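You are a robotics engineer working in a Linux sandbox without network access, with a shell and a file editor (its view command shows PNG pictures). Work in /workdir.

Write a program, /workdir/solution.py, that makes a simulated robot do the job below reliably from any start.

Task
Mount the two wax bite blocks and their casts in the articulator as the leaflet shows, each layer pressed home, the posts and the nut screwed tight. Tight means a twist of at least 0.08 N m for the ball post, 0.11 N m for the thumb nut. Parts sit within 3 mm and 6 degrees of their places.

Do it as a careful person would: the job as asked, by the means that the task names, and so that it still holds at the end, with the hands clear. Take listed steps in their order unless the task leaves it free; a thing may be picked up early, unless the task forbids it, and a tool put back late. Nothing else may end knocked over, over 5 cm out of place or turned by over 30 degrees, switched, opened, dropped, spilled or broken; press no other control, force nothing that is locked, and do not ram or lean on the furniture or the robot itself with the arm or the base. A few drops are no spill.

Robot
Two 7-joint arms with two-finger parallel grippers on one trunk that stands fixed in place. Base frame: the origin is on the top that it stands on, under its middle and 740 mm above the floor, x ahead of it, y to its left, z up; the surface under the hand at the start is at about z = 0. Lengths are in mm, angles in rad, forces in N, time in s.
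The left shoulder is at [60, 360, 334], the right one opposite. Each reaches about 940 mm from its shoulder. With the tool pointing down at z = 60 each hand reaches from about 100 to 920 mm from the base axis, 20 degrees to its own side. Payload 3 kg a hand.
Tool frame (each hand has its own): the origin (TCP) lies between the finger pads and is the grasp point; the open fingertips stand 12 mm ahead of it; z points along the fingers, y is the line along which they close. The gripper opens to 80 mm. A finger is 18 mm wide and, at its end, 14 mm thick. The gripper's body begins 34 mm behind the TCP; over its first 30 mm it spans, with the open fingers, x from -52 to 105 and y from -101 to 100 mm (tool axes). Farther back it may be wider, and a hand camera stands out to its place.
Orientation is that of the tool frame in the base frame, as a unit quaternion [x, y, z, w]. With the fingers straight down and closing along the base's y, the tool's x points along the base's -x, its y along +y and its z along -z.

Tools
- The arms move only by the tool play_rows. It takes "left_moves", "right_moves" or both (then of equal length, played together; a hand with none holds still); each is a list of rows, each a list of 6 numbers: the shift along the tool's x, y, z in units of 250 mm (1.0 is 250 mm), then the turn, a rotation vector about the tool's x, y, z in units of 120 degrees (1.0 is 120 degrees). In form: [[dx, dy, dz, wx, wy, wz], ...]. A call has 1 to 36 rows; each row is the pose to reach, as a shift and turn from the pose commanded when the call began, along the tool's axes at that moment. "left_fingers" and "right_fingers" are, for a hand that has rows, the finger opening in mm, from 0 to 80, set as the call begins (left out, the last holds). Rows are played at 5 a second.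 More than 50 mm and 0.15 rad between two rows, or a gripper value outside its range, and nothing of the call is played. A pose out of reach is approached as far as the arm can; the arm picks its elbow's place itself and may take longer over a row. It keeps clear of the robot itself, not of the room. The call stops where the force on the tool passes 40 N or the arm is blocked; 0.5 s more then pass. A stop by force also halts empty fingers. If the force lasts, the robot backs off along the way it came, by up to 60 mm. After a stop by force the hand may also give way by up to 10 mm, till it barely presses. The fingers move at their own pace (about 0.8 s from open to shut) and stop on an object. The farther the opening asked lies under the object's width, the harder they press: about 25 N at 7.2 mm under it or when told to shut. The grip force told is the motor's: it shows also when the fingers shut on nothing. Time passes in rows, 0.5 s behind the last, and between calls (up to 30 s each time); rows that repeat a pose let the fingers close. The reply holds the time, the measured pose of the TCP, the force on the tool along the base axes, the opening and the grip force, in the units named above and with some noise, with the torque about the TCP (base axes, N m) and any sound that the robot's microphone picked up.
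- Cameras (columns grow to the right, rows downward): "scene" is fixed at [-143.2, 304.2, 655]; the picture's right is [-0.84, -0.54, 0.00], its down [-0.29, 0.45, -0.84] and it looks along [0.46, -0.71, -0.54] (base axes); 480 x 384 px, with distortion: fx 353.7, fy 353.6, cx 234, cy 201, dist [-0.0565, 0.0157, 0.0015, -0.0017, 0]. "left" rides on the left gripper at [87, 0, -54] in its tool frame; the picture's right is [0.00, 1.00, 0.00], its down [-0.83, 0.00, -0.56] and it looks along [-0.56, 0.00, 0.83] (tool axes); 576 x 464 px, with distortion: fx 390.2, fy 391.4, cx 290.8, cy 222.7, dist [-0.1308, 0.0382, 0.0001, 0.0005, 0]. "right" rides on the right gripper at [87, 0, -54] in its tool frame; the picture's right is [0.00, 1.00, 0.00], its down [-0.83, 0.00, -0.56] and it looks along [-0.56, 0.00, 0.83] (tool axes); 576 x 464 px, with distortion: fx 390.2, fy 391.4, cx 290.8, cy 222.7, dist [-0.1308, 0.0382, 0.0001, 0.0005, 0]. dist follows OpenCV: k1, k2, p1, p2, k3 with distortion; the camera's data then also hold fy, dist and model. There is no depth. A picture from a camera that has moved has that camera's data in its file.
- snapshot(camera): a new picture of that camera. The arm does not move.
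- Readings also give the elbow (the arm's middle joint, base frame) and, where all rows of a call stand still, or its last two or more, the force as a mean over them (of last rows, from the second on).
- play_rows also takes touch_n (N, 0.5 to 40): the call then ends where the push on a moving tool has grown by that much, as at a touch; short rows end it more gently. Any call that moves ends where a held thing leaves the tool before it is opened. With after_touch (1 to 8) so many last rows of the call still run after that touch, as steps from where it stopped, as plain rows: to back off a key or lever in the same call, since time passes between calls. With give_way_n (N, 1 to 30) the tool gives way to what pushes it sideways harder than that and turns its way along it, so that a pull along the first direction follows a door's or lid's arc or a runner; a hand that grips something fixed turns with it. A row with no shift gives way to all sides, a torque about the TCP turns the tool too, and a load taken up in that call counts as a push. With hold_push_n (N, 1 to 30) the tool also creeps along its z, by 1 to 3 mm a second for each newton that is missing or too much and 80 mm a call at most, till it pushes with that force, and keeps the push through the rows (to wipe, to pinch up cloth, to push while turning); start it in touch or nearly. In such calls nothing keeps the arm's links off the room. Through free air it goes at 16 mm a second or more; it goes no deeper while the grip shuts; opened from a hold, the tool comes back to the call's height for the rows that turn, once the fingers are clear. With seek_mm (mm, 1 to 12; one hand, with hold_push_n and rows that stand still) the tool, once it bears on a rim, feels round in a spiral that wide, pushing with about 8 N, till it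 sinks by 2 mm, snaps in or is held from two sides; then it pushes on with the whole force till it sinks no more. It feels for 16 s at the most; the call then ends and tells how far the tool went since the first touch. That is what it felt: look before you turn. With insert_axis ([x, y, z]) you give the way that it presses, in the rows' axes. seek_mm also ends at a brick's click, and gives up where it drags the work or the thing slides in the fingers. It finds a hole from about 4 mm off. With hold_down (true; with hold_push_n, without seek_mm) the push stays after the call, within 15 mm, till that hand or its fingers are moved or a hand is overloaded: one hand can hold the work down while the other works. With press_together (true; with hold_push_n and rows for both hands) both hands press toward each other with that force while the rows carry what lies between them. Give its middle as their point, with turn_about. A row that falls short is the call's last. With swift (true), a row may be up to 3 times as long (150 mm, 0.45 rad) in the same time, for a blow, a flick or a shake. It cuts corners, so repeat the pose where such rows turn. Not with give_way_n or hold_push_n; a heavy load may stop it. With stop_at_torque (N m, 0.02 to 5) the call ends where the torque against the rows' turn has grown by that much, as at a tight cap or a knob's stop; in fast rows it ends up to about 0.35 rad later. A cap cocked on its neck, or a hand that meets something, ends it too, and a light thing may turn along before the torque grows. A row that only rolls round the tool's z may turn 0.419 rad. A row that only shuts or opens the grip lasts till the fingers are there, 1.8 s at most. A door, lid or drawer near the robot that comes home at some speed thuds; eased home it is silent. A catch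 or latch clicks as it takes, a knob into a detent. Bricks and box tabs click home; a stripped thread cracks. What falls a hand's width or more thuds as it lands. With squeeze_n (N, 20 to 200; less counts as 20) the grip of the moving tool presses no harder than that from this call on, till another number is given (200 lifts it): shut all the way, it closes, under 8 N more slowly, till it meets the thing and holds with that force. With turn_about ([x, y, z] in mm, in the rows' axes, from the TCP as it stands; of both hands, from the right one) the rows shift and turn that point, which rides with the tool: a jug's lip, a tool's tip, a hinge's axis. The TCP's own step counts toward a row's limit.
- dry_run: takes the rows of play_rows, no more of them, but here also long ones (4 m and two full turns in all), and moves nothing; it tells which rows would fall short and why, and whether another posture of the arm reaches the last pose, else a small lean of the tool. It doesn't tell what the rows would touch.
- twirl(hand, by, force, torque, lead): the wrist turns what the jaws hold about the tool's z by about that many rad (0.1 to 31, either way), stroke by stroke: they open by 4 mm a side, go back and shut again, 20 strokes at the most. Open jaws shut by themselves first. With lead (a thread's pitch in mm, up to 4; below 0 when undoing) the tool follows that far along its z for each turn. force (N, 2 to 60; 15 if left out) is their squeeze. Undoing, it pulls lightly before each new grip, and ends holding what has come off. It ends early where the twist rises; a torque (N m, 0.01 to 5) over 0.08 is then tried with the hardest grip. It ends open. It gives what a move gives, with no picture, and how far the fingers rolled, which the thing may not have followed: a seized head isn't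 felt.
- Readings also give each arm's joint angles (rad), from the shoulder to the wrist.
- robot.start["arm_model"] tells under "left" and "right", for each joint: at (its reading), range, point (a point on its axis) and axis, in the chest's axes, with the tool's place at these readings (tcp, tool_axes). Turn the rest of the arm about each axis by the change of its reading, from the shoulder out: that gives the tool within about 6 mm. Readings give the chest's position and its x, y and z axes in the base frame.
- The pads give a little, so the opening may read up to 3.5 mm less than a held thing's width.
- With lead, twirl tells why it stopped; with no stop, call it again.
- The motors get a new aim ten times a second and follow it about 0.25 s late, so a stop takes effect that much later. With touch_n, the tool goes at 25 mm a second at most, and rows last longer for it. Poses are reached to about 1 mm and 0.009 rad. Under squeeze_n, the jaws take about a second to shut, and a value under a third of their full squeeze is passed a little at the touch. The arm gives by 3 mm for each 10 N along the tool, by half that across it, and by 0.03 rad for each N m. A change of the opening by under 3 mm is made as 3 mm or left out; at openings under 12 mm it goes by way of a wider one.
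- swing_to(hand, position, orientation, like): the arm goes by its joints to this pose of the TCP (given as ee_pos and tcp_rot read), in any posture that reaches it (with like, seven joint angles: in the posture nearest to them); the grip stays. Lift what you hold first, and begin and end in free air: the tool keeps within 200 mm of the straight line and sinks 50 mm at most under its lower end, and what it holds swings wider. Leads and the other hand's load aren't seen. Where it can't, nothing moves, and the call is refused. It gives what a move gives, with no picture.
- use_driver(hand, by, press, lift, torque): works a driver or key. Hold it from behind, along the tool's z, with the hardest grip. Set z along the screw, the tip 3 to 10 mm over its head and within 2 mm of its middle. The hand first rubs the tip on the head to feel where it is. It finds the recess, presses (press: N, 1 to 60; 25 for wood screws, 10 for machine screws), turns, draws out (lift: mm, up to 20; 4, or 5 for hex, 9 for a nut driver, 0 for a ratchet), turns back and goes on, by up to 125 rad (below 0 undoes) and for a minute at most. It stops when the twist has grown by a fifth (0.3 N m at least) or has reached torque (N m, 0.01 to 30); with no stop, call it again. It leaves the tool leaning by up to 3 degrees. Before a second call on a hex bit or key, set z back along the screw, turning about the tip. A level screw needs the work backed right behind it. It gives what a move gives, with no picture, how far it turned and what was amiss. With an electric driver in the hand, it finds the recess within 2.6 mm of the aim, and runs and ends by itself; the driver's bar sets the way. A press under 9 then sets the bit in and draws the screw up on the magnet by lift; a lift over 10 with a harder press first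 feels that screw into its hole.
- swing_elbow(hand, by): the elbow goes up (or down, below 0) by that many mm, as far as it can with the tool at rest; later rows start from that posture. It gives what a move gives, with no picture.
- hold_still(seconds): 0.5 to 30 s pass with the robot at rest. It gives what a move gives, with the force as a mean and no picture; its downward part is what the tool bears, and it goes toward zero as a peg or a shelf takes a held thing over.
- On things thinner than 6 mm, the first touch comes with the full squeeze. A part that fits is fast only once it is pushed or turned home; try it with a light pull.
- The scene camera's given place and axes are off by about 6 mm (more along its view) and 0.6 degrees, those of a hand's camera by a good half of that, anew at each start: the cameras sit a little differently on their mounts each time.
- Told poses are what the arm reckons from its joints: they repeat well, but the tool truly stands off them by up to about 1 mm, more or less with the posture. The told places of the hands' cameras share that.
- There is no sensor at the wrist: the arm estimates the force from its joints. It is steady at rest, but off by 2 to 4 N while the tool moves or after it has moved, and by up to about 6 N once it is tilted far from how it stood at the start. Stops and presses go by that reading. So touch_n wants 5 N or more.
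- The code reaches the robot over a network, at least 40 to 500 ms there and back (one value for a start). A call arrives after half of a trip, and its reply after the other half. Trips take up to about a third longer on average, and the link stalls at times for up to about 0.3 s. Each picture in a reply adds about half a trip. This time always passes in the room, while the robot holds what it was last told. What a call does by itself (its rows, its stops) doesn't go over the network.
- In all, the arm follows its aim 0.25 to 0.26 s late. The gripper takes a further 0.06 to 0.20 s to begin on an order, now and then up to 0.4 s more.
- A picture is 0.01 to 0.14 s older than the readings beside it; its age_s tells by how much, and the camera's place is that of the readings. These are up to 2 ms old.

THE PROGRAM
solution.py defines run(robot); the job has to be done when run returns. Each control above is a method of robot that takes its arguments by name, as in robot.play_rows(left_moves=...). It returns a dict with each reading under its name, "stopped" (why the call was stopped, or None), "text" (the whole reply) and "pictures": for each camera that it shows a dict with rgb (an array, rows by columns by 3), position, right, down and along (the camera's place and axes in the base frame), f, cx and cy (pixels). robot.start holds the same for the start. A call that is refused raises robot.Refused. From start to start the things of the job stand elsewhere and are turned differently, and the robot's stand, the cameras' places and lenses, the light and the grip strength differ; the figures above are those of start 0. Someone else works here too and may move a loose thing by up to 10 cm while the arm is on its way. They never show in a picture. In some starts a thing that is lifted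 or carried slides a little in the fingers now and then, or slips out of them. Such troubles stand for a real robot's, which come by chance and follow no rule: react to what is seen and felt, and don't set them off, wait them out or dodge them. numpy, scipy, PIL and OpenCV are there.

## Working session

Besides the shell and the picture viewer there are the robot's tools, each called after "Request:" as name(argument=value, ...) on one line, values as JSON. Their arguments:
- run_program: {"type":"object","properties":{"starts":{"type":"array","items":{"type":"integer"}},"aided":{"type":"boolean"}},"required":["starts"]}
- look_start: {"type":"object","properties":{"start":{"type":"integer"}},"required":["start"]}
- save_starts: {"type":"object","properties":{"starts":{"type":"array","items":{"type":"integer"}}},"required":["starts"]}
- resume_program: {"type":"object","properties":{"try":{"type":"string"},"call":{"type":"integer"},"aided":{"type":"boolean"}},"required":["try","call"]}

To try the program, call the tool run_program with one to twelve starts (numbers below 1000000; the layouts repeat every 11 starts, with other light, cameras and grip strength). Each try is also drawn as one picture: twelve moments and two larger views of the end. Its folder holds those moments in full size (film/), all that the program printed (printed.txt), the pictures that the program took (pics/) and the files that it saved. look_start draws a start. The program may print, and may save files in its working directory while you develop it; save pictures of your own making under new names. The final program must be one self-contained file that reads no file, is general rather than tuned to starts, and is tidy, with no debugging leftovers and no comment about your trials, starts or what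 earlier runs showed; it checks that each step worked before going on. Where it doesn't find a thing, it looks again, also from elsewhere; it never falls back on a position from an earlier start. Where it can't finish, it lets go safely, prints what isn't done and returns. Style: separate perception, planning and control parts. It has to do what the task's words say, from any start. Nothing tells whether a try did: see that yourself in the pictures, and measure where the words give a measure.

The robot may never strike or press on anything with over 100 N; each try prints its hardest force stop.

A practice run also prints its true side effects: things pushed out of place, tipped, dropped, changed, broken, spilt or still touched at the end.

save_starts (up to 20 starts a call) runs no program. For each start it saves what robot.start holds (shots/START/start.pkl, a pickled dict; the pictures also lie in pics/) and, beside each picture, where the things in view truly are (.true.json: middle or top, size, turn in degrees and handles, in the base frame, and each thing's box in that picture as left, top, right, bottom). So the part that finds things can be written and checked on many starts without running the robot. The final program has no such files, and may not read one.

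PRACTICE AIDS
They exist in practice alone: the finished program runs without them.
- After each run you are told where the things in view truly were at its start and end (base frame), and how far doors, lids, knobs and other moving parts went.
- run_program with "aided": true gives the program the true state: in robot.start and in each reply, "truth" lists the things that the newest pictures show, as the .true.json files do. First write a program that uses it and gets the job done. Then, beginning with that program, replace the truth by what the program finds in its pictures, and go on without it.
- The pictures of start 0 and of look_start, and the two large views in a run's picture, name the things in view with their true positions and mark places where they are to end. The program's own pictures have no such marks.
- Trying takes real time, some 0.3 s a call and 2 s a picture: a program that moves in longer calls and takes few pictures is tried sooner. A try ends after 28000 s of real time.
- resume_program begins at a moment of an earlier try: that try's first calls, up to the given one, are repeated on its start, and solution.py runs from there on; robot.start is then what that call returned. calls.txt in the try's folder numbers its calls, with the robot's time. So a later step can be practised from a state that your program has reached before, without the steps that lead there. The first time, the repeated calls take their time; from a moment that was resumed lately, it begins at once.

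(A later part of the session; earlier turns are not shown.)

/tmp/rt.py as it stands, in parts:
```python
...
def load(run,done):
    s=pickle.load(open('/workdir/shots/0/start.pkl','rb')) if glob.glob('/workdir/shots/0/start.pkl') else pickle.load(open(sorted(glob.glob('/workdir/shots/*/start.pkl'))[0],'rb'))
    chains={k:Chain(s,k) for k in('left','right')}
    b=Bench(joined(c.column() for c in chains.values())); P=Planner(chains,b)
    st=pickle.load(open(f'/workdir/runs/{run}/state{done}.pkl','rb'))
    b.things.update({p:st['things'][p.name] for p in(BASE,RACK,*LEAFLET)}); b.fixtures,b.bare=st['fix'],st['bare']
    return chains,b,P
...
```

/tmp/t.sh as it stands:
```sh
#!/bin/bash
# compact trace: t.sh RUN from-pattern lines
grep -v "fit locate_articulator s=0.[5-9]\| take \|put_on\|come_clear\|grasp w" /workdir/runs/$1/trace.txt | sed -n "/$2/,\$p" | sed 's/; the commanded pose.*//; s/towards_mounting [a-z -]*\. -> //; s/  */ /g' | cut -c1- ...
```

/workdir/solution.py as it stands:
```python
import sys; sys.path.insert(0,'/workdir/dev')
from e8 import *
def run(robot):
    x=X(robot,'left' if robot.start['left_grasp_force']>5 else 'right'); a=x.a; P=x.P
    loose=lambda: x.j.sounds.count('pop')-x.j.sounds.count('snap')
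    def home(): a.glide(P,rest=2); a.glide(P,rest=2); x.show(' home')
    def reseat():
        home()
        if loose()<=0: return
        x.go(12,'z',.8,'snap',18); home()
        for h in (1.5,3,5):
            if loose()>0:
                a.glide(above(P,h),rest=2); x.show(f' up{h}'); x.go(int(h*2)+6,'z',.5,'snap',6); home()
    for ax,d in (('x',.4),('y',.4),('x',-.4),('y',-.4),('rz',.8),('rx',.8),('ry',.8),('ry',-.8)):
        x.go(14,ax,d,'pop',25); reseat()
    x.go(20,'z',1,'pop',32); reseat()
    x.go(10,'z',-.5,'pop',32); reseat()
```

```bash
cd /workdir; head -c 3500 runs/056_start56/x.txt; echo; ls runs/043_start57; python3 - <<'E'
import json,glob
f=sorted(glob.glob('/workdir/shots/*/pics/*.true.json'))[0]
d=json.load(open(f)); print(json.dumps(d)[:1500])
E
```

```text
x+0.4 0.0:-3.3 0.0:-3.1 0.0:-3.1 0.8:-3.0 0.9:-2.8 1.5:-2.7 1.5:-2.8 3.2:-4.1 3.2:-3.1 3.2:-3.0 3.2:-3.0 4.6:-3.1 POP 
 home: p 0.5 -0.8 -0.6 0.0 0.1 -0.0 F 4.8 -2.6 -3.8 T 0.12 0.24 0.07 w9.9  
z+0.8 -0.5:-3.7 -0.4:-5.8 -0.4:-7.7 -0.4:-7.8 -0.4:-9.9 -0.4:-12.0 -0.2:-14.2 -0.2:-16.3 -0.2:-16.4 -0.1:-17.5 -0.1:-19.7 
 home: p -0.1 -0.1 -0.1 -0.2 0.0 0.1 F 6.1 -4.6 -18.5 T 0.30 0.08 0.00 w9.7  
 up1.5: p 0.3 0.3 0.1 0.0 0.1 0.2 F 5.0 -4.7 -14.7 T 0.35 0.29 -0.14 w9.7  
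z+0.5 0.1:-16.8 
 home: p 0.3 0.1 0.2 0.2 -0.2 -0.2 F 4.3 -4.0 -15.1 T 0.35 0.25 -0.05 w9.7  
 up3: p -0.2 0.2 0.3 0.1 0.3 -0.0 F 4.1 -4.3 -9.8 T 0.32 0.21 0.12 w9.7  
z+0.5 0.3:-12.2 
 home: p 0.4 0.7 0.2 -0.0 -0.1 0.1 F 2.7 -3.2 -9.4 T 0.19 0.42 0.14 w9.7  
 up5: p 0.3 1.1 -0.0 -0.2 -0.1 -0.3 F 1.1 -4.9 0.5 T 0.42 0.39 0.18 w9.7  
z+0.5 -0.0:0.3 -0.0:-1.3 0.1:-3.4 0.1:-3.4 0.1:-5.6 0.1:-5.5 0.1:-5.6 0.2:-8.0 
 home: p 0.0 0.3 0.3 -0.0 0.0 0.1 F 3.3 -2.2 -6.1 T 0.24 0.21 -0.09 w9.7  
y+0.4 0.3:-2.2 0.3:-2.2 0.3:-2.2 0.8:-5.2 0.8:-5.1 0.9:-4.9 1.0:-6.1 1.0:-6.1 1.3:-6.2 1.3:-6.2 1.4:-8.5 1.5:-8.6 1.6:-9.0 1.8:-10.1 
 home: p -0.2 1.0 0.1 -0.3 0.1 -0.1 F 4.0 -3.1 -7.1 T 0.19 0.37 0.12 w9.7  
z+0.8 0.2:-9.1 0.2:-9.0 0.3:-10.9 0.3:-13.4 0.5:-14.7 0.5:-14.6 0.6:-17.2 0.6:-18.8 
 home: p -0.4 -0.1 0.6 0.0 0.1 -0.0 F 5.2 -3.8 -16.4 T 0.44 0.16 0.17 w9.7  
 up1.5: p -0.4 0.0 0.5 0.0 0.2 -0.0 F 4.1 -4.9 -12.0 T 0.50 0.15 0.18 w9.7  
z+0.5 0.5:-12.1 
 home: p -0.1 0.3 0.6 -0.1 0.0 -0.1 F 2.1 -3.9 -9.8 T 0.49 -0.09 0.05 w9.7  
 up3: p -0.3 0.9 0.8 -0.2 0.3 -0.1 F 1.5 -4.6 -2.1 T 0.56 0.05 0.05 w9.7  
z+0.5 0.8:-4.1 0.8:-4.2 0.8:-6.4 
 home: p -0.0 0.9 0.9 0.0 0.0 0.0 F 1.2 -2.4 -3.5 T 0.30 0.38 0.00 w9.7  
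 up5: p -0.1 1.0 -0.9 -0.1 0.2 -0.1 F 0.5 -1.7 3.5 T 0.40 0.46 -0.14 w9.7  
z+0.5 -1.1:3.3 -1.1:3.2 -0.5:2.0 -0.5:1.8 -0.2:-0.9 -0.0:-1.4 -0.0:-1.3 0.6:-3.0 0.6:-3.1 0.6:-4.5 0.6:-6.6 
 home: p 0.4 0.6 0.8 -0.0 -0.1 -0.2 F 1.9 1.1 -5.1 T 0.23 0.05 0.03 w9.7  
x-0.4 -0.1:2.0 -0.2:3.5 -0.4:3.3 -0.4:3.3 -0.5:3.6 -0.5:4.8 -1.6:5.4 -1.7:5.1 -1.7:4.9 -1.8:5.5 -2.3:5.7 -2.4:5.5 -2.8:5.8 -3.3:5.7 
 home: p -1.3 0.4 0.5 -0.4 -0.4 0.4 F -2.6 -3.0 -2.5 T 0.26 -0.01 -0.04 w9.7  
z+0.8 0.5:-2.6 0.5:-6.0 0.5:-6.0 0.6:-8.2 0.7:-9.5 0.9:-11.4 1.0:-11.4 1.1:-13.6 1.2:-15.9 1.3:-18.2 
 home: p 0.1 0.2 1.5 0.1 0.3 -0.3 F 1.0 -4.0 -11.8 T 0.12 0.42 0.15 w9.7  
 up1.5: p 0.3 0.4 1.6 -0.2 0.0 -0.2 F -0.7 -5.6 -5.1 T 0.33 0.25 0.06 w9.7  
z+0.5 1.6:-5.1 1.6:-5.2 1.6:-7.4 
 home: p 0.2 0.6 1.6 -0.2 0.2 0.1 F 0.2 -1.8 -2.6 T 0.21 0.17 -0.05 w9.7  
 up3: p -0.5 0.1 -1.7 -0.2 0.2 0.1 F 0.0 -0.6 2.8 T 0.25 0.20 0.11 w9.7  
z+0.5 -1.8:2.6 -1.2:2.9 -0.5:2.7 -0.0:2.6 0.4:2.4 0.7:1.4 1.0:-0.9 1.2:-0.9 1.5:-1.2 1.5:-1.9 1.7:-3.7 1.7:-3.7 
 home: p -0.2 0.5 0.8 0.1 0.1 -0.5 F 0.3 -2.2 2.6 T 0.12 0.31 0.12 w9.7  
 up5: p -0.6 -0.2 -5.3 0.1 -0.0 0.1 F 0.6 -0.7 3.6 T 0.46 0.08 0.17 w9.7  
z+0.5 -4.5:3.2 -4.0:3.0 -3.5:2.6 -2.6:2.3 -2.1:2.5 -1.6:2.4 -1.6:2.5 -1.1:2.2 -0.7:2.1 -0.1:2.0 0.4:1.5 0.4:0.6 0.4:0.4 0.8:-2.2 1.2:-2.6 1.2:-3.0 
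 home: p 0.2 -0.1 0.7 -0.0 0.0 0.1 F -0.6 -0.7 -0.2 T 0.33 0.16 -0.05 w9.7  
y-0.4 -0.2:-0.8 -0.7:0.7 -0.5:0.2 -1.6:2.2 -1.6:2.2 -1.7:2.1 -2.3:3.6 -2.3:3.6 -2.6:3.9 -2.8:3.9 -3.2:4.1 -3.2:4.1 -3.2:3.9 -4.1:4.5 
 home: p -0.2 -0.2 0.1 0.3 -0.3 0.1 F 0.6 -2.3 1.1 T 0.53 0.12 0.18 w9.7  
z+0.8 0.2:1.0 1.2:-0.3 1.6:-1.2 2.0:-3.9 2.0:-4.0 2.0:-6.1 2.1:-8.4 2.1:-8.4 2.1:-10.7 2.0:-12.4 2.0:-14.8 2.0:-14.7 
 home: p -0.3 0.2 2.1 -0.2 0.0 -0.2 F -0.6 -3.7 -4.0 T 0.35 -0.13 0.05 w9.7  
 up1.5: p 0
calls.txt
film
film.png
log.pkl
pics
printed.txt
solution.py
state1.pkl
state10.pkl
state11.pkl
state12.pkl
state2.pkl
state3.pkl
state4.pkl
state5.pkl
state6.pkl
state7.pkl
state8.pkl
state9.pkl
trace.txt
{"time_s": 0.0, "things": [{"name": "articulator base", "centre": [262.0, -453.0, 12.0], "size": [132.0, 170.0, 23.0], "yaw": -86.0, "tilt": 0, "foot_top_z": [0.0, 23.0]}, {"name": "articulator top arm", "centre": [475.0, -462.0, 9.0], "size": [124.0, 157.0, 17.0], "yaw": 0.0, "tilt": 0, "foot_top_z": [0.0, 17.0]}, {"name": "incisal pin", "centre": [270.0, -672.0, 69.0], "size": [14.0, 14.0, 127.0], "yaw": -90.0, "tilt": 3, "foot_top_z": [6.0, 133.0]}, {"name": "white-topped mounting plate", "centre": [184.0, -316.0, 13.0], "size": [70.0, 58.0, 25.0], "yaw": -89.0, "tilt": 0, "foot_top_z": [0.0, 25.0]}, {"name": "horseshoe master cast", "centre": [315.0, -329.0, 14.0], "size": [72.0, 70.0, 28.0], "yaw": -90.0, "tilt": 0, "foot_top_z": [0.0, 28.0]}, {"name": "horseshoe bite block", "centre": [400.0, -329.0, 10.0], "size": [65.0, 51.0, 21.0], "yaw": -84.0, "tilt": 0, "foot_top_z": [0.0, 21.0]}, {"name": "palate bite block", "centre": [239.0, -591.0, 10.0], "size": [65.0, 51.0, 21.0], "yaw": -95.0, "tilt": 0, "foot_top_z": [0.0, 21.0]}, {"name": "keyed master cast", "centre": [336.0, -592.0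, 13.0], "size": [66.0, 59.0, 26.0], "yaw": -76.0, "tilt": 0, "foot_top_z": [0.0, 26.0]}, {"name": "blue-topped mounting plate", "centre": [434.0, -611.0, 19.0], "size": [70.0, 58.0, 37.0], "yaw": -103.0, "tilt": 0, "foot_top_z": [0.0, 37.0]}, {"name": "ball post", "centre": [163.0, -673.0, 64.0], "size": [18.0, 18.0, 116.0], "yaw": 90.0, "tilt": 0, "foot_top_z": [6.0, 122.0]}, {"name": "ball 
```

```bash
cd /workdir; for s in 52 53 54 55 56 57 58 59; do echo == $s; grep -n "pop\|SETBACK" runs/043_start$s/trace.txt | sed 's/; the commanded pose.*//' | cut -c1-130 | head -8; tail -2 runs/043_start$s/printed.txt | cut -c1-330; done
```

```text
== 52
70:[159 302s]    ! heard: pop
76:[170 317s] SETBACK the palate bite block is not where it was
251:[648 1480s]    ! heard: pop
259:[680 1576s]    ! heard: pop
266:[705 1654s]    ! heard: pop
274:[735 1746s]    ! heard: pop
281:[760 1823s]    ! heard: pop
312:[815 1943s] SETBACK the incisal pin does not go down onto its seat
The articulator is assembled.
2245s 16 snaps 10 pops 0 thuds whip -1,0,-0 y0 | horc -1,0,-0 y0 | horb -0,-1,-0 y-1 | palb -1,-0,-0 y-6 | keyc -1,0,1 y-5 | blup -1,0,0 y-5 | posp -1,0,-0 | posp -1,-0,-0 | inct -0,-0,-0 | topa 0,-1,0 y0 | thun -1,0,0 | incp -1,0,-0
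== 53
43:[115 190s]    ! heard: snap, pop
176:[431 958s] SETBACK the left arm cannot get there
221:[526 1120s]    ! heard: pop
253:[667 1536s]    ! heard: pop, pop
269:[690 1595s]    ! heard: pop
283:[712 1621s] SETBACK the incisal pin does not go down onto its seat
The articulator is assembled.
1764s 11 snaps 5 pops 0 thuds whip -1,-0,0 y-1 | horc -0,-0,0 y-1 | horb 0,-1,-1 y0 | palb 0,-0,0 y3 | keyc -0,-0,-0 y0 | blup -1,-0,-0 y-1 | posp 0,-0,0 | posp 0,0,0 | inct -0,-0,0 | topa 1,-0,-0 y0 | thun -1,-0,-0 | incp 1,-0,0 t1
== 54
65:[163 329s]    ! heard: snap, pop
190:[451 1114s] SETBACK the top arm was held back as it was lifted
192:[451 1114s] SETBACK the top arm slipped out of the fingers
232:[561 1368s]    ! heard: pop | fingers rolled: 1.047 | strokes: 1 | stopped: it has come off its thread and is still held
235:[569 1382s]    ! heard: pop, pop, pop, snap
287:[719 1821s] SETBACK the incisal pin does not go down onto its seat
301:[759 1924s] SETBACK the left arm was stopped on its way
303:[759 1924s] SETBACK the incisal pin slipped out of the fingers
Stopped: not found: the incisal pin. Not done: incisal pin.
2011s 11 snaps 5 pops 2 thuds whip -0,-0,-0 y0 | horc -0,-1,-0 y0 | horb -1,-0,-1 y-4 t1 | palb 0,-0,-0 y-1 t1 | keyc -0,-0,-0 y-4 t1 | blup -0,-1,-1 y-4 t1 | posp 0,-0,-0 | posp 0,0,-0 | inct -1,-0,-0 | topa -0,-2,-2 y0 t1 | thun -0,-1,-1 t1 | incp 124,11,-33 t88
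== 55
217:[565 1316s]    ! heard: pop, pop, pop
226:[601 1428s]    ! heard: pop | fingers rolled: 0.541 | strokes: 1 | stopped: it has come off its thread and is still held
236:[664 1532s]    ! heard: pop
239:[666 1536s]    ! heard: pop
244:[687 1572s]    ! heard: pop
247:[690 1577s]    ! heard: pop
265:[796 1754s]    ! heard: pop, pop, pop, snap
267:[798 1758s]    ! heard: pop
The articulator is assembled.
2329s 19 snaps 13 pops 0 thuds whip -1,0,0 y0 | horc -1,0,0 y1 | horb -2,-1,-1 y-5 | palb -2,-1,0 y-5 | keyc -2,-1,-0 y-5 | blup -2,-1,-0 y-5 | posp -1,-0,0 | posp -1,-0,0 | inct 0,-0,0 | topa -1,-0,-0 y0 | thun -2,-1,-0 | incp -2,-0,0
== 56
58:[135 245s]    ! heard: snap, pop
193:[442 1012s]    ! heard: pop, pop
201:[490 1093s]    ! heard: pop
208:[509 1127s]    ! heard: pop
214:[531 1167s]    ! heard: pop
216:[533 1171s]    ! heard: pop, snap
220:[549 1199s]    ! heard: pop
221:[550 1201s]    ! heard: pop, snap, snap
The articulator is assembled.
1942s 30 snaps 24 pops 0 thuds whip -0,-0,-0 y0 | horc -0,-0,-0 y1 | horb 0,-1,-0 y-3 | palb 0,-1,-0 y-3 | keyc -0,-0,1 y-4 | blup -0,-0,0 y-4 | posp -1,-0,-0 | posp -1,-1,-0 | inct 0,-0,-0 | topa 1,-0,0 y1 | thun -0,-0,0 | incp 2,-1,-0
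== 57
212:[492 1150s]    ! heard: pop | fingers rolled: 1.047 | strokes: 1 | stopped: it has come off its thread and is still held
216:[511 1179s]    ! heard: pop
223:[529 1217s]    ! heard: pop
228:[545 1248s]    ! heard: pop
234:[562 1282s]    ! heard: pop
240:[581 1320s]    ! heard: pop
246:[598 1354s]    ! heard: pop
253:[620 1400s]    ! heard: pop
The articulator is assembled.
1963s 16 snaps 10 pops 0 thuds whip 0,-0,-0 y0 | horc 0,-0,-0 y0 | horb -1,-0,-1 y-5 t1 | palb -2,-0,-0 y-5 t1 | keyc -2,-1,-1 y-5 t1 | blup -2,-1,-1 y-5 t1 | posp 0,0,-0 | posp 0,-0,-0 | inct -0,-0,-0 | topa -1,-0,-2 y-1 t1 | thun -2,-1,-1 t1 | incp -2,-1,-0
== 58
9:[34 74s] SETBACK the white-topped plate is not where it was
95:[207 374s]    ! heard: pop
97:[208 375s]    ! heard: pop
220:[518 1158s]    ! heard: pop
224:[533 1184s]    ! heard: pop
228:[541 1206s]    ! heard: pop
230:[543 1209s]    ! heard: pop, snap
232:[549 1223s]    ! heard: pop
The articulator is assembled.
1931s 21 snaps 15 pops 0 thuds whip -0,-0,-0 y0 | horc -0,-0,-0 y0 | horb -1,1,-1 y-5 t1 | palb -1,-0,-0 y-3 t1 | keyc -0,-1,-0 y-3 t1 | blup -0,-1,-1 y-3 t1 | posp 0,-0,-0 | posp -0,1,-0 | inct -1,1,-0 | topa -0,-1,-2 y0 t1 | thun -0,-1,-1 t1 | incp -0,-1,-0
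== 59
107:[249 437s]    ! heard: pop, snap
147:[342 713s] SETBACK the second ball post touched something on its way
154:[350 742s] SETBACK the spot for the second ball post is not free
157:[369 768s] SETBACK not found: the second ball post
158:[383 792s] SETBACK not found: the second ball post
159:[397 816s] SETBACK not found: the second ball post
Stopped: not found: the second ball post. Not done: second ball post, incisal table, top arm, thumb nut, incisal pin.
825s 7 snaps 1 pops 0 thuds whip -0,-0,0 y-1 | horc -0,-0,0 y0 | horb 0,-0,-1 y1 | palb -0,-0,0 y-2 | keyc -0,-0,-0 y0 | blup -0,-0,-0 y0 | posp -0,-0,0 | posp 100,-0,0 | inct -229,-81,-13 | topa -251,43,-120 y2 | thun -227,-96,-136 | incp 218,-39,-20 t4
```

```bash
cd /workdir; ls runs | tr '\n' ' '; echo; for r in runs/03[2-4]_start* runs/040_start*; do echo "== $r $(grep -c . $r/trace.txt)"; grep "pop" $r/trace.txt | sed 's/; the commanded pose.*//; s/ *! heard://' | cut -c1-30 | tr '\n' ' ' | cut -c1-250; echo; tail -1 $r/printed.txt | cut -c1-300; done
```

```text
002_start1 003_start1 004_start8 005_start3 006_start3 007_start7 008_start3 009_start3 010_start3 011_start3 012_start3 013_start3 014_start3 015_start3 016_start3 017_start0 018_start0 019_start0 020_start3 021_start3 022_start3 023_start3 024_start3 025_start3 026_start3 027_start3 028_start3 029_start3 030_start3 031_start11 031_start12 031_start13 031_start14 031_start15 031_start16 031_start17 031_start18 031_start19 031_start20 031_start21 032_start22 032_start23 032_start24 032_start27 033_start0 033_start11 033_start22 033_start33 034_start40 034_start44 034_start46 034_start49 035_start46 036_start46 037_start46 039_start40 040_start41 040_start42 040_start43 040_start45 040_start47 040_start48 040_start50 040_start51 041_start42 042_start42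 043_start52 043_start53 043_start54 043_start55 043_start56 043_start57 043_start58 043_start59 044_start56 045_start56 046_start56 047_start56 048_start56 049_start56 050_start56 051_start57 052_start56 053_start57 054_start56 055_start57 056_start56 
== runs/032_start22 169

1168s 0 snaps 0 pops whip -150,-224,-13 y2 | horc -87,-77,-33 y-46 | horb -141,-2,-54 y7 | palb 124,-158,-74 y-4 | keyc 123,-66,-87 y15 | blup 140,31,-108 y-12 | posp 155,-247,-7 | posp 255,-247,-7 | inct -218,9,-13 | topa -221,31,-120 y-44 | thun -232,-108,-136 | incp 204,-63,-20 t3
== runs/032_start23 252
[162 271s] snap, pop [461 987s] pop, pop, pop [482 1016s] pop 

1498s 11 snaps 5 pops whip -0,-0,0 y0 | horc -0,-0,0 y0 | horb 1,-0,-1 y0 | palb 1,-0,0 y-1 | keyc 1,0,-0 y-1 t1 | blup 1,0,-0 y-1 t1 | posp 1,-0,0 | posp 1,0,0 | inct 0,-0,0 | topa 2,1,-0 y1 t1 | thun 1,0,-0 t1 | incp 0,-1,0 t4
== runs/032_start24 99

528s 3 snaps 0 pops whip 0,0,0 y0 | horc -0,-0,0 y1 | horb 0,-0,0 y0 | palb 129,-78,-74 y-15 | keyc -122,-104,-87 y16 | blup 125,206,-108 y0 | posp 166,-20,-7 | posp 266,-20,-7 | inct -182,55,-13 | topa -12,212,-120 y90 | thun -234,101,-136 | incp 212,164,-20 t3
== runs/032_start27 228
[400 901s] pop [525 1317s] pop, pop | stopped [541 1343s] pop 

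1402s 10 snaps 4 pops whip 0,-0,-0 y0 | horc 0,-0,-0 y0 | horb -1,-0,-1 y-3 | palb -1,-0,-0 y-4 | keyc 0,1,-0 y-4 | blup 0,-0,-1 y-5 | posp 0,0,-0 | posp 0,-0,-0 | inct -0,-0,-0 | topa 1,0,-1 y0 | thun 0,-0,-1 | incp -8,-15,-2
== runs/033_start0 105

225 111.94908404350281
== runs/033_start11 270

270 112.39368224143982
== runs/033_start22 104

198 83.78544235229492
== runs/033_start33 128

270 92.51540875434875
== runs/034_start40 110

450s 6 snaps 0 pops 0 thuds whip 0,-0,0 y0 | horc 0,-0,0 y0 | horb 1,-0,-1 y0 | palb 1,-0,0 y0 | keyc 1,1,-0 y0 | blup 1,1,-0 y0 | posp 169,-55,-7 t3 | posp 269,-55,-7 t3 | inct -207,-27,-13 | topa 14,198,-120 y88 | thun -230,149,-136 | incp 219,127,-20 t3
== runs/034_start44 246
[553 1490s] pop | fingers roll [602 1701s] pop, pop, pop [603 1703s] snap, pop, snap, s [614 1723s] pop | stopped in r 

1850s 12 snaps 6 pops 0 thuds whip 0,-0,0 y1 | horc 0,-0,0 y1 | horb -0,-0,-1 y1 | palb 0,-0,0 y2 | keyc 0,-0,-0 y0 | blup -11,-158,-106 y38 t167 | posp -0,1,0 | posp -0,-0,0 | inct 1,-0,0 | topa -13,-154,-120 y37 t167 | thun -12,-154,-136 t167 | incp 260,-75,-28 t107
== runs/034_start46 325
[187 297s] pop [485 1039s] pop | fingers roll [489 1058s] pop | fingers roll 

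1687s 9 snaps 3 pops 0 thuds whip 0,-0,-0 y0 | horc 0,-0,-0 y0 | horb -2,-0,-1 y-5 | palb -2,-0,-0 y-5 | keyc -1,0,-0 y-6 | blup -1,0,-1 y-6 | posp 0,0,-0 | posp 0,1,-0 | inct -0,-0,-0 | topa 0,0,-1 y-1 | thun -1,0,-1 | incp 213,161,-20 t3
== runs/034_start49 329
[133 213s] pop [467 1016s] pop | fingers roll 

1732s 8 snaps 2 pops 0 thuds whip 0,0,0 y0 | horc 0,0,0 y0 | horb -0,-0,0 y-1 | palb -0,-0,0 y-1 | keyc 0,-0,1 y-2 | blup 0,0,0 y-2 | posp -1,0,0 | posp -1,-1,0 | inct 0,0,0 | topa 1,-1,0 y1 | thun 0,0,0 | incp 232,131,-20 t3
== runs/040_start41 20

core.Setback: the spot for the first ball post is not free
== runs/040_start42 17

core.Setback: the fingers did not close on the first ball post as they should
== runs/040_start43 10

AttributeError: 'NoneType' object has no attribute 'origin'
== runs/040_start45 19

first ball post l w18 y220 t0 r0 [([403.0, -369.0, 69.0], 6), ([296.0, -398.0, 64.0], 0), ([349.0, -386.0, 64.0], 0)]
== runs/040_start47 20

core.Setback: the spot for the first ball post is not free
== runs/040_start48 20

core.Setback: the spot for the first ball post is not free
== runs/040_start50 19

first ball post l w18 y250 t-7 r0 [([487.0, -399.0, 69.0], 7), ([372.0, -388.0, 64.0], 0), ([428.0, -392.0, 64.0], 0)]
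== runs/040_start51 20

core.Setback: the spot for the first ball post is not free
```

```bash
cd /workdir; for r in runs/031_start* runs/030_start3 runs/029_start3; do echo "== $r $(tail -1 $r/printed.txt | cut -c1-30) $(grep -c ===== $r/trace.txt)"; done; for r in 034_start49 043_start57; do grep "snap\|pop\|=====" runs/$r/trace.txt | sed 's/; the commanded pose.*//; s/ *! heard://; s/=====//' | cut -c1-50 | tr '\n' ' '; echo; done
```

```text
== runs/031_start11 66.32146716117859 
== runs/031_start12 49.927043437957764 
== runs/031_start13 64.36522078514099 
== runs/031_start14 66.41891646385193 
== runs/031_start15 53.483017921447754 
== runs/031_start16 56.74261736869812 
== runs/031_start17 66.6125476360321 
== runs/031_start18 66.43710350990295 
== runs/031_start19 51.768967390060425 
== runs/031_start20 56.80870962142944 
== runs/031_start21 59.54499959945679 
== runs/030_start3    TRUE incisal pin [  -0.4  - 
== runs/029_start3 core.Setback: the top arm is n 
[29 36s]  white-topped plate [54 91s] snap [58 97s]  horseshoe cast [82 132s] snap [86 139s]  horseshoe bite block [107 174s] snap [111 180s]  palate bite block [132 212s] snap [133 213s] pop [145 235s] snap [147 238s]  keyed cast [168 271s] snap [172 276s]  blue-topped plate [201 320s] snap [205 327s]  first ball post [268 539s]  second ball post [287 568s]  second ball post [362 821s]  incisal table [393 887s] snap [397 894s]  top arm [435 957s]  thumb nut [467 1016s] pop | fingers rolled: 0.192 | strokes: [540 1334s]  thumb nut [569 1391s]  thumb nut [598 1449s]  thumb nut [627 1508s]  thumb nut [656 1568s]  thumb nut [685 1625s]  thumb nut [714 1687s]  thumb nut 
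[29 45s]  white-topped plate [57 114s] snap [61 121s]  horseshoe cast [85 161s] snap [89 168s]  horseshoe bite block [109 202s] snap [113 208s]  palate bite block [158 304s] snap [162 310s]  keyed cast [185 351s] snap [189 357s]  blue-topped plate [237 443s] snap [239 446s]  first ball post [308 680s]  second ball post [391 950s]  incisal table [416 1005s] snap [420 1012s]  top arm [458 1078s]  thumb nut [492 1150s] pop | fingers rolled: 1.047 | strokes: [510 1178s] snap [511 1179s] pop [525 1208s] snap [529 1217s] pop [543 1244s] snap [545 1248s] pop [561 1280s] snap [562 1282s] pop [579 1316s] snap [581 1320s] pop [597 1352s] snap [598 1354s] pop [616 1390s] snap [620 1400s] pop [631 1422s] snap [635 1431s] pop [637 1434s] snap [648 1470s] pop | fingers rolled: 0.367 | strokes: [793 1842s]  thumb nut [806 1885s]  incisal pin grep: runs/031_start11/trace.txt: No such file or directory
grep: runs/031_start12/trace.txt: No such file or directory
grep: runs/031_start13/trace.txt: No such file or directory
grep: runs/031_start14/trace.txt: No such file or directory
grep: runs/031_start15/trace.txt: No such file or directory
grep: runs/031_start16/trace.txt: No such file or directory
grep: runs/031_start17/trace.txt: No such file or directory
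grep: runs/031_start18/trace.txt: No such file or directory
grep: runs/031_start19/trace.txt: No such file or directory
grep: runs/031_start20/trace.txt: No such file or directory
grep: runs/031_start21/trace.txt: No such file or directory
grep: runs/030_start3/trace.txt: No such file or directory
grep: runs/029_start3/trace.txt: No such file or directory
```

```bash
cd /workdir; for r in 026 027 028 029 030; do echo "== $r"; grep -c . runs/${r}_start3/printed.txt; grep -n "pop\|snap" runs/${r}_start3/printed.txt | cut -c1-120 | head -12; done; grep -n -A25 "thumb nut" runs/030_start3/printed.txt | cut -c1-200 | head -70
```

```text
== 026
48
== 027
28
== 028
54
== 029
28
== 030
74
35:[364]    ! heard: snap
70:[496]    ! heard: pop
72:[497]    ! heard: snap, snap | stopped in row 2 (left hand): the force on the tool changed by as much as was asked; t
48:[412] bring thumb nut
49:[412] for_mounting thumb nut . -> <0.0 l w26 y180 t0 r0 > l w26 y250 t0 r0 @[ 305.7 -163.   136.6] -96> 3s
50:[412] take thumb nut l w26 y180 t0 r0
51-      fit locate s=0.95 n=138 d=[ 0.5  0.7  0.2  0.  -0.   0. ] sd=[0.2 0.  0.2 0.1 0.1 0. ]
52-[419]    grasp w=25.2 f=30.7
53-[422] put_on left l w26 y250 t0 r0
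54-      fit measure_held s=0.96 n=162 d=[ 0.4 -0.7 -0.7 -0.8  0.3 -0.3] sd=[0.2 0.  0.1 0.2 0.2 1.2]
55-      fit locate_articulator s=0.78 n=1064 d=[ 0.2  0.2 -0.4  0.  -0.1  0.5] sd=[0.2 0.1 0.1 0.  0.1 0.1]
56-[432]    press over floor 12.5:2(1) 10.2:0(1) 10.1:2(1) 10.0:4(1) 10.0:7(2)
57:   TRUE thumb nut [ -0.4  -1.  142.    0.    0.   71. ] tilt 0 [142.0, 157.0]
58:[436] tighten thumb nut
59-   turning left 310 90
60-      fit locate s=0.88 n=138 d=[ 0.5  0.2  2.8 -0.   0.  -0. ] sd=[0.2 0.1 0.2 0.1 0.1 0. ]
61:   TRUE thumb nut [ -0.5  -0.  138.    0.    0.  153. ] tilt 0 [138.0, 153.0]
62-[480] bring incisal pin
63-[480] for_mounting incisal pin . -> <0.2 l w14 y190 t10 r0 > l w14 y30 t10 r0 @[ 239.1 -156.5   25.1] -96> 5s
64-[480] take incisal pin l w14 y190 t10 r0
65-      fit locate s=0.84 n=111 d=[ 4.   5.5 -0.8  4.1 -2.3 -0. ] sd=[1.  0.3 0.4 0.2 0.5 0. ]
66-[486]    grasp w=12.9 f=30.4
67-[488] put_on left l w14 y30 t10 r0
68-      fit measure_held s=0.80 n=164 d=[ 1.5  0.6 -0.9  0.2 -1.1  0.2] sd=[0.3 0.1 0.2 0.3 0.1 1.5]
69-      fit locate_articulator s=0.71 n=1359 d=[-0.3 -0.1  0.7 -0.2  0.2 -0.2] sd=[0.1 0.2 0.3 0.1 0.1 0.1]
70-[496]    ! heard: pop
71-[496]    press over floor 9.1:2(0) 7.7:3(1) 7.2:3(1)
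72-[497]    ! heard: snap, snap | stopped in row 2 (left hand): the force on the tool changed by as much as was asked; the commanded pose now lies on the row's line, as far along as the tool got
73-[557]    press over floor 108.8:-0(1) 107.8:-0(2) 106.7:0(2) 105.7:0(2) 104.5:1(1) 102.0:0(1) 100.9:0(1) 100.1:0(2) 98.8:0(2) 97.7:1(2) 96.8:1(2) 95.5:0(2) 94.4:-0(2) 93.3:-1(2) 91.9:-0(2) 90.7:-0(
74-   TRUE incisal pin [  -0.4  -68.4   26.    -0.    -0.  -162. ] tilt 0 [26.0, 153.0]
```

```bash
cd /workdir; /tmp/t.sh 034_start49 "===== top arm" 48 170; /tmp/t.sh 032_start27 "===== thumb" 40 170
```

```text
[397 894s] ===== top arm
[397 894s] <top arm 3.8 l w32 y270 t0 r0 > l w32 y270 t0 r0 @[ 309. -148.1 119.8 -89.5 0. ]>
[403 910s] fit locate s=0.89 n=640 d=[-0.1 -1. -0.3 -0. -0. 0.1]
[413 928s] fit measure_held s=0.82 n=711 d=[ 0.6 -0.9 -0.3 -0.3 0. -0.3]
[423 941s] press over floor 7.5:1(1) 6.1:2(0) 5.2:2(1) 3.9:1(1) 2.3:0(2) 1.3:1(1) -0.1:3(1)
[431 950s] press over floor 6.1:0(2) 4.9:1(3) 3.4:0(1) 3.3:1(1) 3.1:3(2) 3.1:6(2) 3.1:10(2)
[432 951s] lower [ 332.6 -148.4 141.9 -21.4 179.6] -> 0.15
[435 957s] fit locate s=0.89 n=642 d=[ 0.2 0. -0.4 0. 0.1 -0.2]
[435 957s] inspect top arm [-0.2 0.2 0.6 -0.4 0.2]
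[435 957s] TRUE whip 0,0,0 y0 | horc -0,-0,0 y1 | horb 0,-0,-1 y0 | palb 0,-0,0 y1 | keyc 0,1,-0 y0 | blup 0,1,-0 y0 | posp -1,0,0 | posp -1,0,0 | inct 0,0,0 | topa 0,0,-
[435 957s] ===== thumb nut
[435 957s] <thumb nut 0.0 l w26 y270 t0 r0 > l w26 y240 t0 r0 @[ 309.1 -148.6 135.8 -89.3 0. ]>
[440 970s] fit locate s=0.95 n=138 d=[ 0.2 -0.4 -0.4 0. -0. -0. ]
[449 988s] fit measure_held s=0.97 n=160 d=[ 0.8 0.7 -0.5 0.8 0.1 0.6]
[457 998s] press over floor 12.4:2(1) 12.0:4(2) 9.9:1(1) 9.9:4(1) 9.9:6(2)
[458 999s] lower [ 308. -147.9 152.2 -87.3 179.1] -> 6.90
[461 1004s] fit locate s=0.96 n=141 d=[ 0.2 0.2 -0.3 0.1 0.4 -0. ]
[461 1004s] inspect thumb nut [ 0.5 0.2 6.5 -30.9 0.4]
[461 1004s] tighten thumb nut
[461 1004s] turning thumb nut . -> (l w26 y290 t0 r0, 90)
[464 1007s] fit locate s=0.95 n=140 d=[ 0.7 0.5 1. 0.7 0.3 -0. ]
[464 1007s] inspect thumb nut [0.2 0.1 6.5 0.2 0.7]
[467 1016s] ! heard: pop | fingers rolled: 0.192 | strokes: 1 | stopped: it has come off its thread and is still held
[517 1300s] ! fingers rolled: 0.035 | strokes: 2 | stopped: the twist at the wrist rose to the torque asked for
[520 1304s] fit locate s=0.94 n=141 d=[-0.5 0.2 -5.6 0.2 -0.3 0. ]
[520 1304s] inspect thumb nut [-0.4 1. 0.9 -0.9 0.9]
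[520 1304s] push_home blue-topped plate 29
[520 1304s] push blue-topped plate . -> l w0 y270 t0 r0
[525 1311s] fit locate_articulator s=0.10 n=581 d=[-0.5 0.1 -0.1 -0. 0. -0.8]
[525 1311s] SETBACK the articulator is not where it was
[526 1314s] survey (white-topped plate, horseshoe cast, horseshoe bite block, palate bite block, keyed cast, blue-topped plate, first ball post, second ball post, incisal
[540 1334s] ===== thumb nut
[540 1334s] tighten thumb nut
[540 1334s] turning thumb nut . -> (l w26 y290 t0 r0, 90)
[545 1346s] fit locate s=0.95 n=139 d=[ 0.4 0.1 -0.9 0.8 0.2 -0. ]
[545 1346s] inspect thumb nut [-0.3 0.8 0.6 -0.2 0.8]
[548 1363s] ! fingers rolled: 0.209 | strokes: 2 | stopped: the twist at the wrist rose to the torque asked for
[550 1366s] fit locate s=0.95 n=140 d=[ 0.1 0.1 -0. 0.1 -0.1 0. ]
[550 1366s] inspect thumb nut [-0.4 0.9 0.7 -0.2 0.9]
[550 1366s] push_home blue-topped plate 29
[550 1366s] push blue-topped plate . -> l w0 y270 t0 r0
[554 1369s] fit locate_articulator s=0.11 n=566 d=[ 0.5 -0.9 0. 0. 0. 0.3]
[554 1369s] SETBACK the articulator is not where it was
[555 1372s] survey (white-topped plate, horseshoe cast, horseshoe bite block, palate bite block, keyed cast, blue-topped plate, first ball post, second ball post, incisal
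[569 1391s] ===== thumb nut
[569 1391s] tighten thumb nut
[569 1391s] turning thumb nut . -> (l w26 y310 t0 r0, 90)
[574 1403s] fit locate s=0.91 n=140 d=[ 0.1 0.7 -0.9 1. 0.4 0. ]
[428 942s] ===== thumb nut
[428 942s] <thumb nut 0.0 l w26 y270 t0 r0 > l w26 y120 t0 r0 @[ 309.6 -145.4 136.1 -89.2 1.1]>
[433 954s] fit locate s=0.96 n=148 d=[ 0.2 0.4 -0. 0. 0. -0. ]
[442 973s] fit measure_held s=0.88 n=173 d=[ 0.4 -0.2 -0.2 0.1 0.6 1.5]
[450 984s] press over floor 12.2:1(1) 9.6:-1(2) 9.5:1(2) 9.5:4(2) 9.6:6(2)
[451 985s] lower [ 310.1 -144.5 152.7 153.2 178.4] -> 6.61
[454 990s] fit locate s=0.94 n=148 d=[ 0.4 -0.2 -0. 0.9 -0.2 -0. ]
[454 990s] off_seat . thumb nut -> [ -0.1 -0.1 6.7 -151.7 2.9]
[454 990s] tighten thumb nut
[454 990s] turning thumb nut . -> (l w26 y120 t0 r0, 90)
[456 990s] fit locate s=0.94 n=148 d=[-0.3 0. 1.1 -0.8 -0.1 -0. ]
[456 990s] off_seat . thumb nut -> [-0.1 -0.2 6.9 0. 7. ]
[507 1277s] ! fingers rolled: 0.75 | strokes: 2 | stopped: the twist at the wrist rose to the torque asked for
[509 1280s] fit locate s=0.90 n=148 d=[-1.3 -0.8 -6.9 -2.1 0.2 -0. ]
[509 1280s] off_seat . thumb nut -> [-0.9 -0.1 0.6 1. 17.1]
[509 1280s] TRUE whip 0,-0,-0 y0 | horc 0,-0,-0 y0 | horb -2,-0,-1 y-6 | palb -2,-0,-0 y-6 | keyc -2,0,-0 y-5 | blup -2,0,-1 y-6 | posp 0,0,-0 | posp 0,-0,-0 | inct -0,-0
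[509 1280s] ===== incisal pin
[509 1280s] <incisal pin 0.1 l w14 y180 t-7 r0 > l w14 y200 t-7 r0 @[ 239.8 -145.3 26.4 -90.1 8.5]>
[513 1293s] fit locate s=0.87 n=138 d=[ 2.4 0.3 -0.1 0.3 -1. 0. ]
[522 1311s] fit measure_held s=0.77 n=211 d=[ 2.3 -0.1 -2.3 -0.2 -0.1 -0.3]
[522 1311s] fit locate s=0.48 n=367 d=[-0.1 1. 0. 0. 0. -0.7]
[525 1317s] ! heard: pop, pop | stopped in row 3 (left hand): the force on the tool changed by as much as was asked
[526 1318s] ! heard: snap, snap
[526 1318s] press over floor 8.7:3(0)
[527 1319s] ! heard: snap | stopped in row 3 (left hand): the force on the tool changed by as much as was asked
[535 1329s] press over floor 8.0:0(1) 7.0:1(1) 5.8:1(2) 4.8:2(0) 3.7:1(0) 2.5:2(0) 1.5:2(0) -0.1:2(1)
[536 1337s] ! stopped in row 35 (left hand): the force on the tool changed by as much as was asked
[539 1341s] press over floor 7.9:0(0) 7.6:3(3) 7.3:5(3)
[540 1342s] lower [ 228.7 -140.4 145.9 74.3 154. ] -> 4.29
[541 1343s] ! heard: pop
[543 1346s] fit locate_articulator s=0.27 n=1491 d=[-2.6 -2.5 0.6 0. -0. -0.4]
[543 1346s] SETBACK the articulator is not where it was
[544 1350s] survey (white-topped plate, horseshoe cast, horseshoe bite block, palate bite block, keyed cast, blue-topped plate, first ball post, second ball post, incisal
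[559 1373s] SETBACK not found: the articulator base
[573 1395s] ===== incisal pin
[573 1395s] TRUE whip 0,-0,-0 y0 | horc 0,-0,-0 y0 | horb -1,-0,-1 y-3 | palb -1,-0,-0 y-4 | keyc 0,1,-0 y-4 | blup 0,-0,-1 y-5 | posp 0,0,-0 | posp 0,-0,-0 | inct -0,-0,
```

```bash
cd /workdir; cut -c1-200 runs/055_start57/x.txt | head -50; cat runs/055_start57/solution.py; cat dev/e9.py
```

```text
far 262.73 -168.04 142.43
yaw 0 tool 262.90 -168.80 159.40 nut 262.30 -168.07 142.72 in tool 0.37 0.92 6.67
yaw 40 tool 262.50 -167.40 159.20 nut 262.28 -167.79 142.76 in tool 0.15 -0.48 6.43
yaw 80 tool 263.50 -168.10 159.20 nut 263.00 -167.74 142.68 in tool 0.59 -0.33 6.51
yaw 0 tool 261.90 -168.40 158.90 nut 262.19 -168.07 142.87 in tool -0.34 0.21 6.03
centre 262.95 -167.85
20 at -0.1 -0.2 -0.4 grasp 0.1 -0.2 -0.2 T -0.03 0.02 0.02 | end -0.4 -0.3 -0.4  load 0.2 -2.4 -0.2 T 0.03 0.14 0.02  w23.7
30 at -0.5 0.4 0.1 grasp -0.4 -0.8 0.4 T -0.04 0.06 -0.01 | end 0.5 0.0 0.2  load -0.4 -0.5 -0.1 T 0.02 -0.01 0.01  w25.3
45 at -0.8 0.3 -0.2 grasp 0.4 -0.3 0.2 T -0.01 -0.11 -0.02 | end -0.3 -0.6 -0.1  load -0.5 -2.8 -0.4 T -0.01 0.01 -0.04  w23.7
60 at -0.1 -0.5 0.1 grasp 0.3 0.4 0.2 T 0.10 -0.12 -0.01 | end 0.0 -0.2 0.4  load -0.2 -1.6 1.1 T 0.22 0.02 0.06  w23.7
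80 at -0.3 -0.3 -0.1 grasp 0.2 0.1 -0.1 T -0.01 -0.01 0.00 | end -0.2 -0.2 -0.1 POP load -1.1 -1.3 -0.1 T 0.18 -0.01 0.03  w25.0
80 at -0.0 0.2 0.0 grasp 0.1 -0.1 -0.1 T -0.01 -0.01 0.00 | end 0.2 -0.2 0.2  load -0.4 -0.3 -0.1 T 0.02 0.02 -0.01  w23.7
80 at -0.4 0.6 0.1 grasp 0.2 -0.2 -0.2 T -0.02 0.00 -0.01 | end -0.3 0.1 0.2  load 0.1 -1.1 -0.2 T -0.08 0.07 0.02  w25.0
80 at 0.5 0.5 -0.0 grasp -0.1 -0.1 -0.2 T -0.01 0.01 0.00 | end 0.6 0.4 0.1  load -0.4 -0.9 0.4 T 0.12 0.02 0.08  w25.3
80 at 0.2 -0.5 0.2 grasp -0.1 0.4 -0.1 T 0.04 0.01 0.01 | end 0.6 -0.6 0.5  load 0.3 0.1 -0.1 T 0.02 0.02 0.02  w25.0
80 at -0.5 -0.2 -0.1 grasp 0.6 0.7 0.4 T 0.27 -0.08 0.01 | end -0.6 -0.3 0.2  load -0.1 0.0 0.2 T 0.18 -0.05 0.06  w23.7
80 at 0.1 0.5 0.1 grasp 1.9 0.4 -0.7 T -0.02 -0.30 -0.05 | end 0.3 0.6 0.3  load 0.1 -0.3 -0.1 T 0.03 -0.01 0.01  w23.7
80 at -0.4 0.3 -0.1 grasp 0.1 -0.4 0.1 T -0.04 0.01 0.00 | end 0.3 -0.0 0.0  load -0.5 -1.5 -0.0 T 0.06 0.01 -0.01  w24.6
80 at 0.4 0.2 0.1 grasp 0.1 0.0 -0.0 T -0.01 -0.01 0.00 | end 0.2 0.4 0.1  load -1.6 -1.4 -0.1 T 0.12 -0.01 -0.01  w25.3
80 at -0.9 -0.2 -0.0 grasp -0.1 0.2 -0.1 T 0.02 -0.00 -0.00 | end -0.6 -0.5 -0.1  load -2.2 -2.6 0.5 T 0.07 0.09 -0.09  w25.3
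80 at 0.6 0.1 0.1 grasp 0.0 0.0 0.0 T 0.00 0.00 0.00 | end 0.8 0.3 0.2  load 0.1 -0.5 -0.6 T 0.18 -0.01 0.03  w23.7
80 at -0.7 -0.4 -0.2 grasp 0.0 0.2 0.1 T 0.01 0.00 -0.01 | end -0.2 -0.5 -0.1  load -0.2 -0.6 -0.3 T 0.04 0.01 -0.01  w24.6
80 at -0.5 0.1 0.1 grasp 0.1 0.0 -0.1 T 0.00 -0.01 -0.00 | end -0.3 -0.3 0.2  load -0.5 -0.7 -0.2 T 0.04 0.03 -0.00  w25.3
80 at -0.4 0.3 0.6 grasp 0.1 -0.3 -0.2 T 0.02 0.02 0.02 | end 0.0 -0.2 0.6  load -0.5 -0.2 0.0 T 0.03 -0.10 0.01  w25.3
80 at 0.5 -0.6 -0.6 grasp 0.0 -0.1 -0.0 T -0.03 -0.01 -0.01 | end 0.8 -0.2 -0.4  load -0.1 -0.5 -0.0 T 0.09 -0.04 0.05  w23.7
80 at -0.2 0.1 -0.1 grasp 0.2 -0.0 -0.2 T -0.02 -0.03 -0.02 | end -0.5 0.2 -0.1  load -0.9 -2.0 -0.0 T 0.08 0.00 -0.01  w24.6
80 at 0.5 0.0 0.5 grasp 0.1 0.0 -0.0 T 0.00 -0.01 0.00 | end 0.5 0.5 0.8  load -2.0 -2.3 0.1 T 0.10 0.11 -0.11  w25.3
80 at -0.4 -0.2 0.1 grasp -0.1 0.4 -0.2 T 0.01 0.03 -0.00 | end -0.1 -0.3 0.2  load -0.3 -1.0 -0.2 T 0.06 -0.01 0.02  w25.0
80 at -0.1 0.2 -0.3 grasp 0.4 -0.1 0.3 T 0.05 -0.08 -0.03 | end 0.1 -0.0 -0.2  load -0.3 -0.8 -0.4 T 0.07 0.03 0.01  w23.7
80 at -0.5 -0.1 -0.0 grasp 0.2 0.2 -0.0 T 0.03 0.00 -0.01 | end -0.1 0.1 0.3  load 0.8 -1.1 -0.0 T 0.08 0.07 0.01  w23.7
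80 at -0.4 0.0 0.0 grasp 0.1 -0.2 -0.0 T -0.01 -0.00 -0.01 | end 0.3 -0.3 0.2  load -0.2 0.1 -0.2 T 0.03 0.01 0.01  w24.6
  T horb -2,-0,-1 y-3 | palb -3,-1,-0 y-5 | keyc -2,0,-0 y-5 | blup -2,0,-1 y-5 | topa -1,-0,-1 y0 | thun -2,0,0
import sys; sys.path.insert(0,'/workdir/dev')
from e8 import *
def run(robot):
    x=X(robot,'left',LEAFLET[2:6]+LEAFLET[9:11]); a=x.a; R=x.R; j=x.j; restore(j,'043_start57',10); x.n=len(j.sounds)
    f=lambda v,p=1:' '.join(f'{q:.{p}f}' for q in v)
    def snd():
        s=' '.join(j.sounds[x.n:]); x.n=len(j.sounds); return s.upper()
    j.things[NUT]=above(seat_of(NUT,j.things),6.3)
    n=j.bench.inspect(a.look(),NUT); x.say('far',f(n[:3,3],2))
    tool=pose_of((*n[:2,3],159.2),a.pose[:3,:3]); a.open_to(34); a.creep(tool)
    A,b=[],[]
    for yaw in (0,40,80,0):
        a.glide(tool@turn('z',yaw),spin_pace=8.4,rest=2)
        v=a.look(); n=j.bench.locate(v,NUT,(1,1,1,.1,.1,0)); e=apply(inverse(a.pose),n[:3,3]+(0,0,10))
        x.say('yaw',yaw,'tool',f(a.pose[:3,3],2),'nut',f(n[:3,3],2),'in tool',f(e,2))
        A.append(a.pose[:2,1]); b.append(a.pose[:2,1]@n[:2,3])
    c=np.linalg.lstsq(np.array(A),np.array(b),rcond=None)[0]; x.say('centre',f(c,2)); tool[:2,3]=c
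    def W(): return np.r_[a.force,a.torque]
    def intool(w): return np.r_[w[:3]@a.pose[:3,:3],w[3:]@a.pose[:3,:3]]
    h=0
    for i,deg in enumerate([20,30,45,60]+[80]*21):
        t=R.now; start=above(tool,-h); a.glide(start,spin_pace=8.4,rest=2)
        p0=apply(inverse(start),a.pose[:3,3]); w0=W(); a.grasp(20); g=intool(W()-w0); s1=snd()
        a.glide(above(a.pose@turn('z',deg),-deg/360),spin_pace=8.4,rest=2); s2=snd(); p1=apply(inverse(start),a.pose[:3,3])
        w0=W(); w=a.opening; a.set_fingers(34); r=intool(w0-W()); h+=deg/360
        x.say(f'{deg} at {f(p0)} grasp {f(g[:3])} T {f(g[3:],2)} {s1}| end {f(p1)} {s2} load {f(r[:3])} T {f(r[3:],2)} {snd()} w{w}')
    x.truth()
from e8 import *
def watcher(j,target,side='right'):
    a=j.arms[side]; o=j.arms['left' if side=='right' else 'right']
    sp=Space(a.chain,o.chain,o.joints,j.bench.fixtures,j.things); c=[]
    for d in (200,230,260):
        for az in range(0,360,15):
            for el in (12,20,28):
                u=np.array([np.cos(np.radians(az))*np.cos(np.radians(el)),np.sin(np.radians(az))*np.cos(np.radians(el)),np.sin(np.radians(el))])
                al=-u; r=unit(np.cross(al,[0,0,1.])); dn=np.cross(al,r)
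                for s in (1,-1):
                    c.append((d+2*el,pose_of(target+d*u,np.c_[s*r,s*dn,al])@inverse(CAMERA_MOUNT),(d,az,el,s)))
    q,st=a.chain.postures(np.array([x[1] for x in c]))
    for k in sorted(range(len(c)),key=lambda k:c[k][0]+20*st[k]):
        if np.isfinite(st[k]) and sp.way_gap(q[k],80,None)>15:
            way=sp.route(a.joints,q[k],80)
            if way is not None:
                r,_,g=a.chain.forward([*way,q[k]])[0]
                if distance(a.pose,r)>5: a.glide(r)
                a.swing(way[1]); a.glide(g,pace=12,rest=3); return c[k][2]
```

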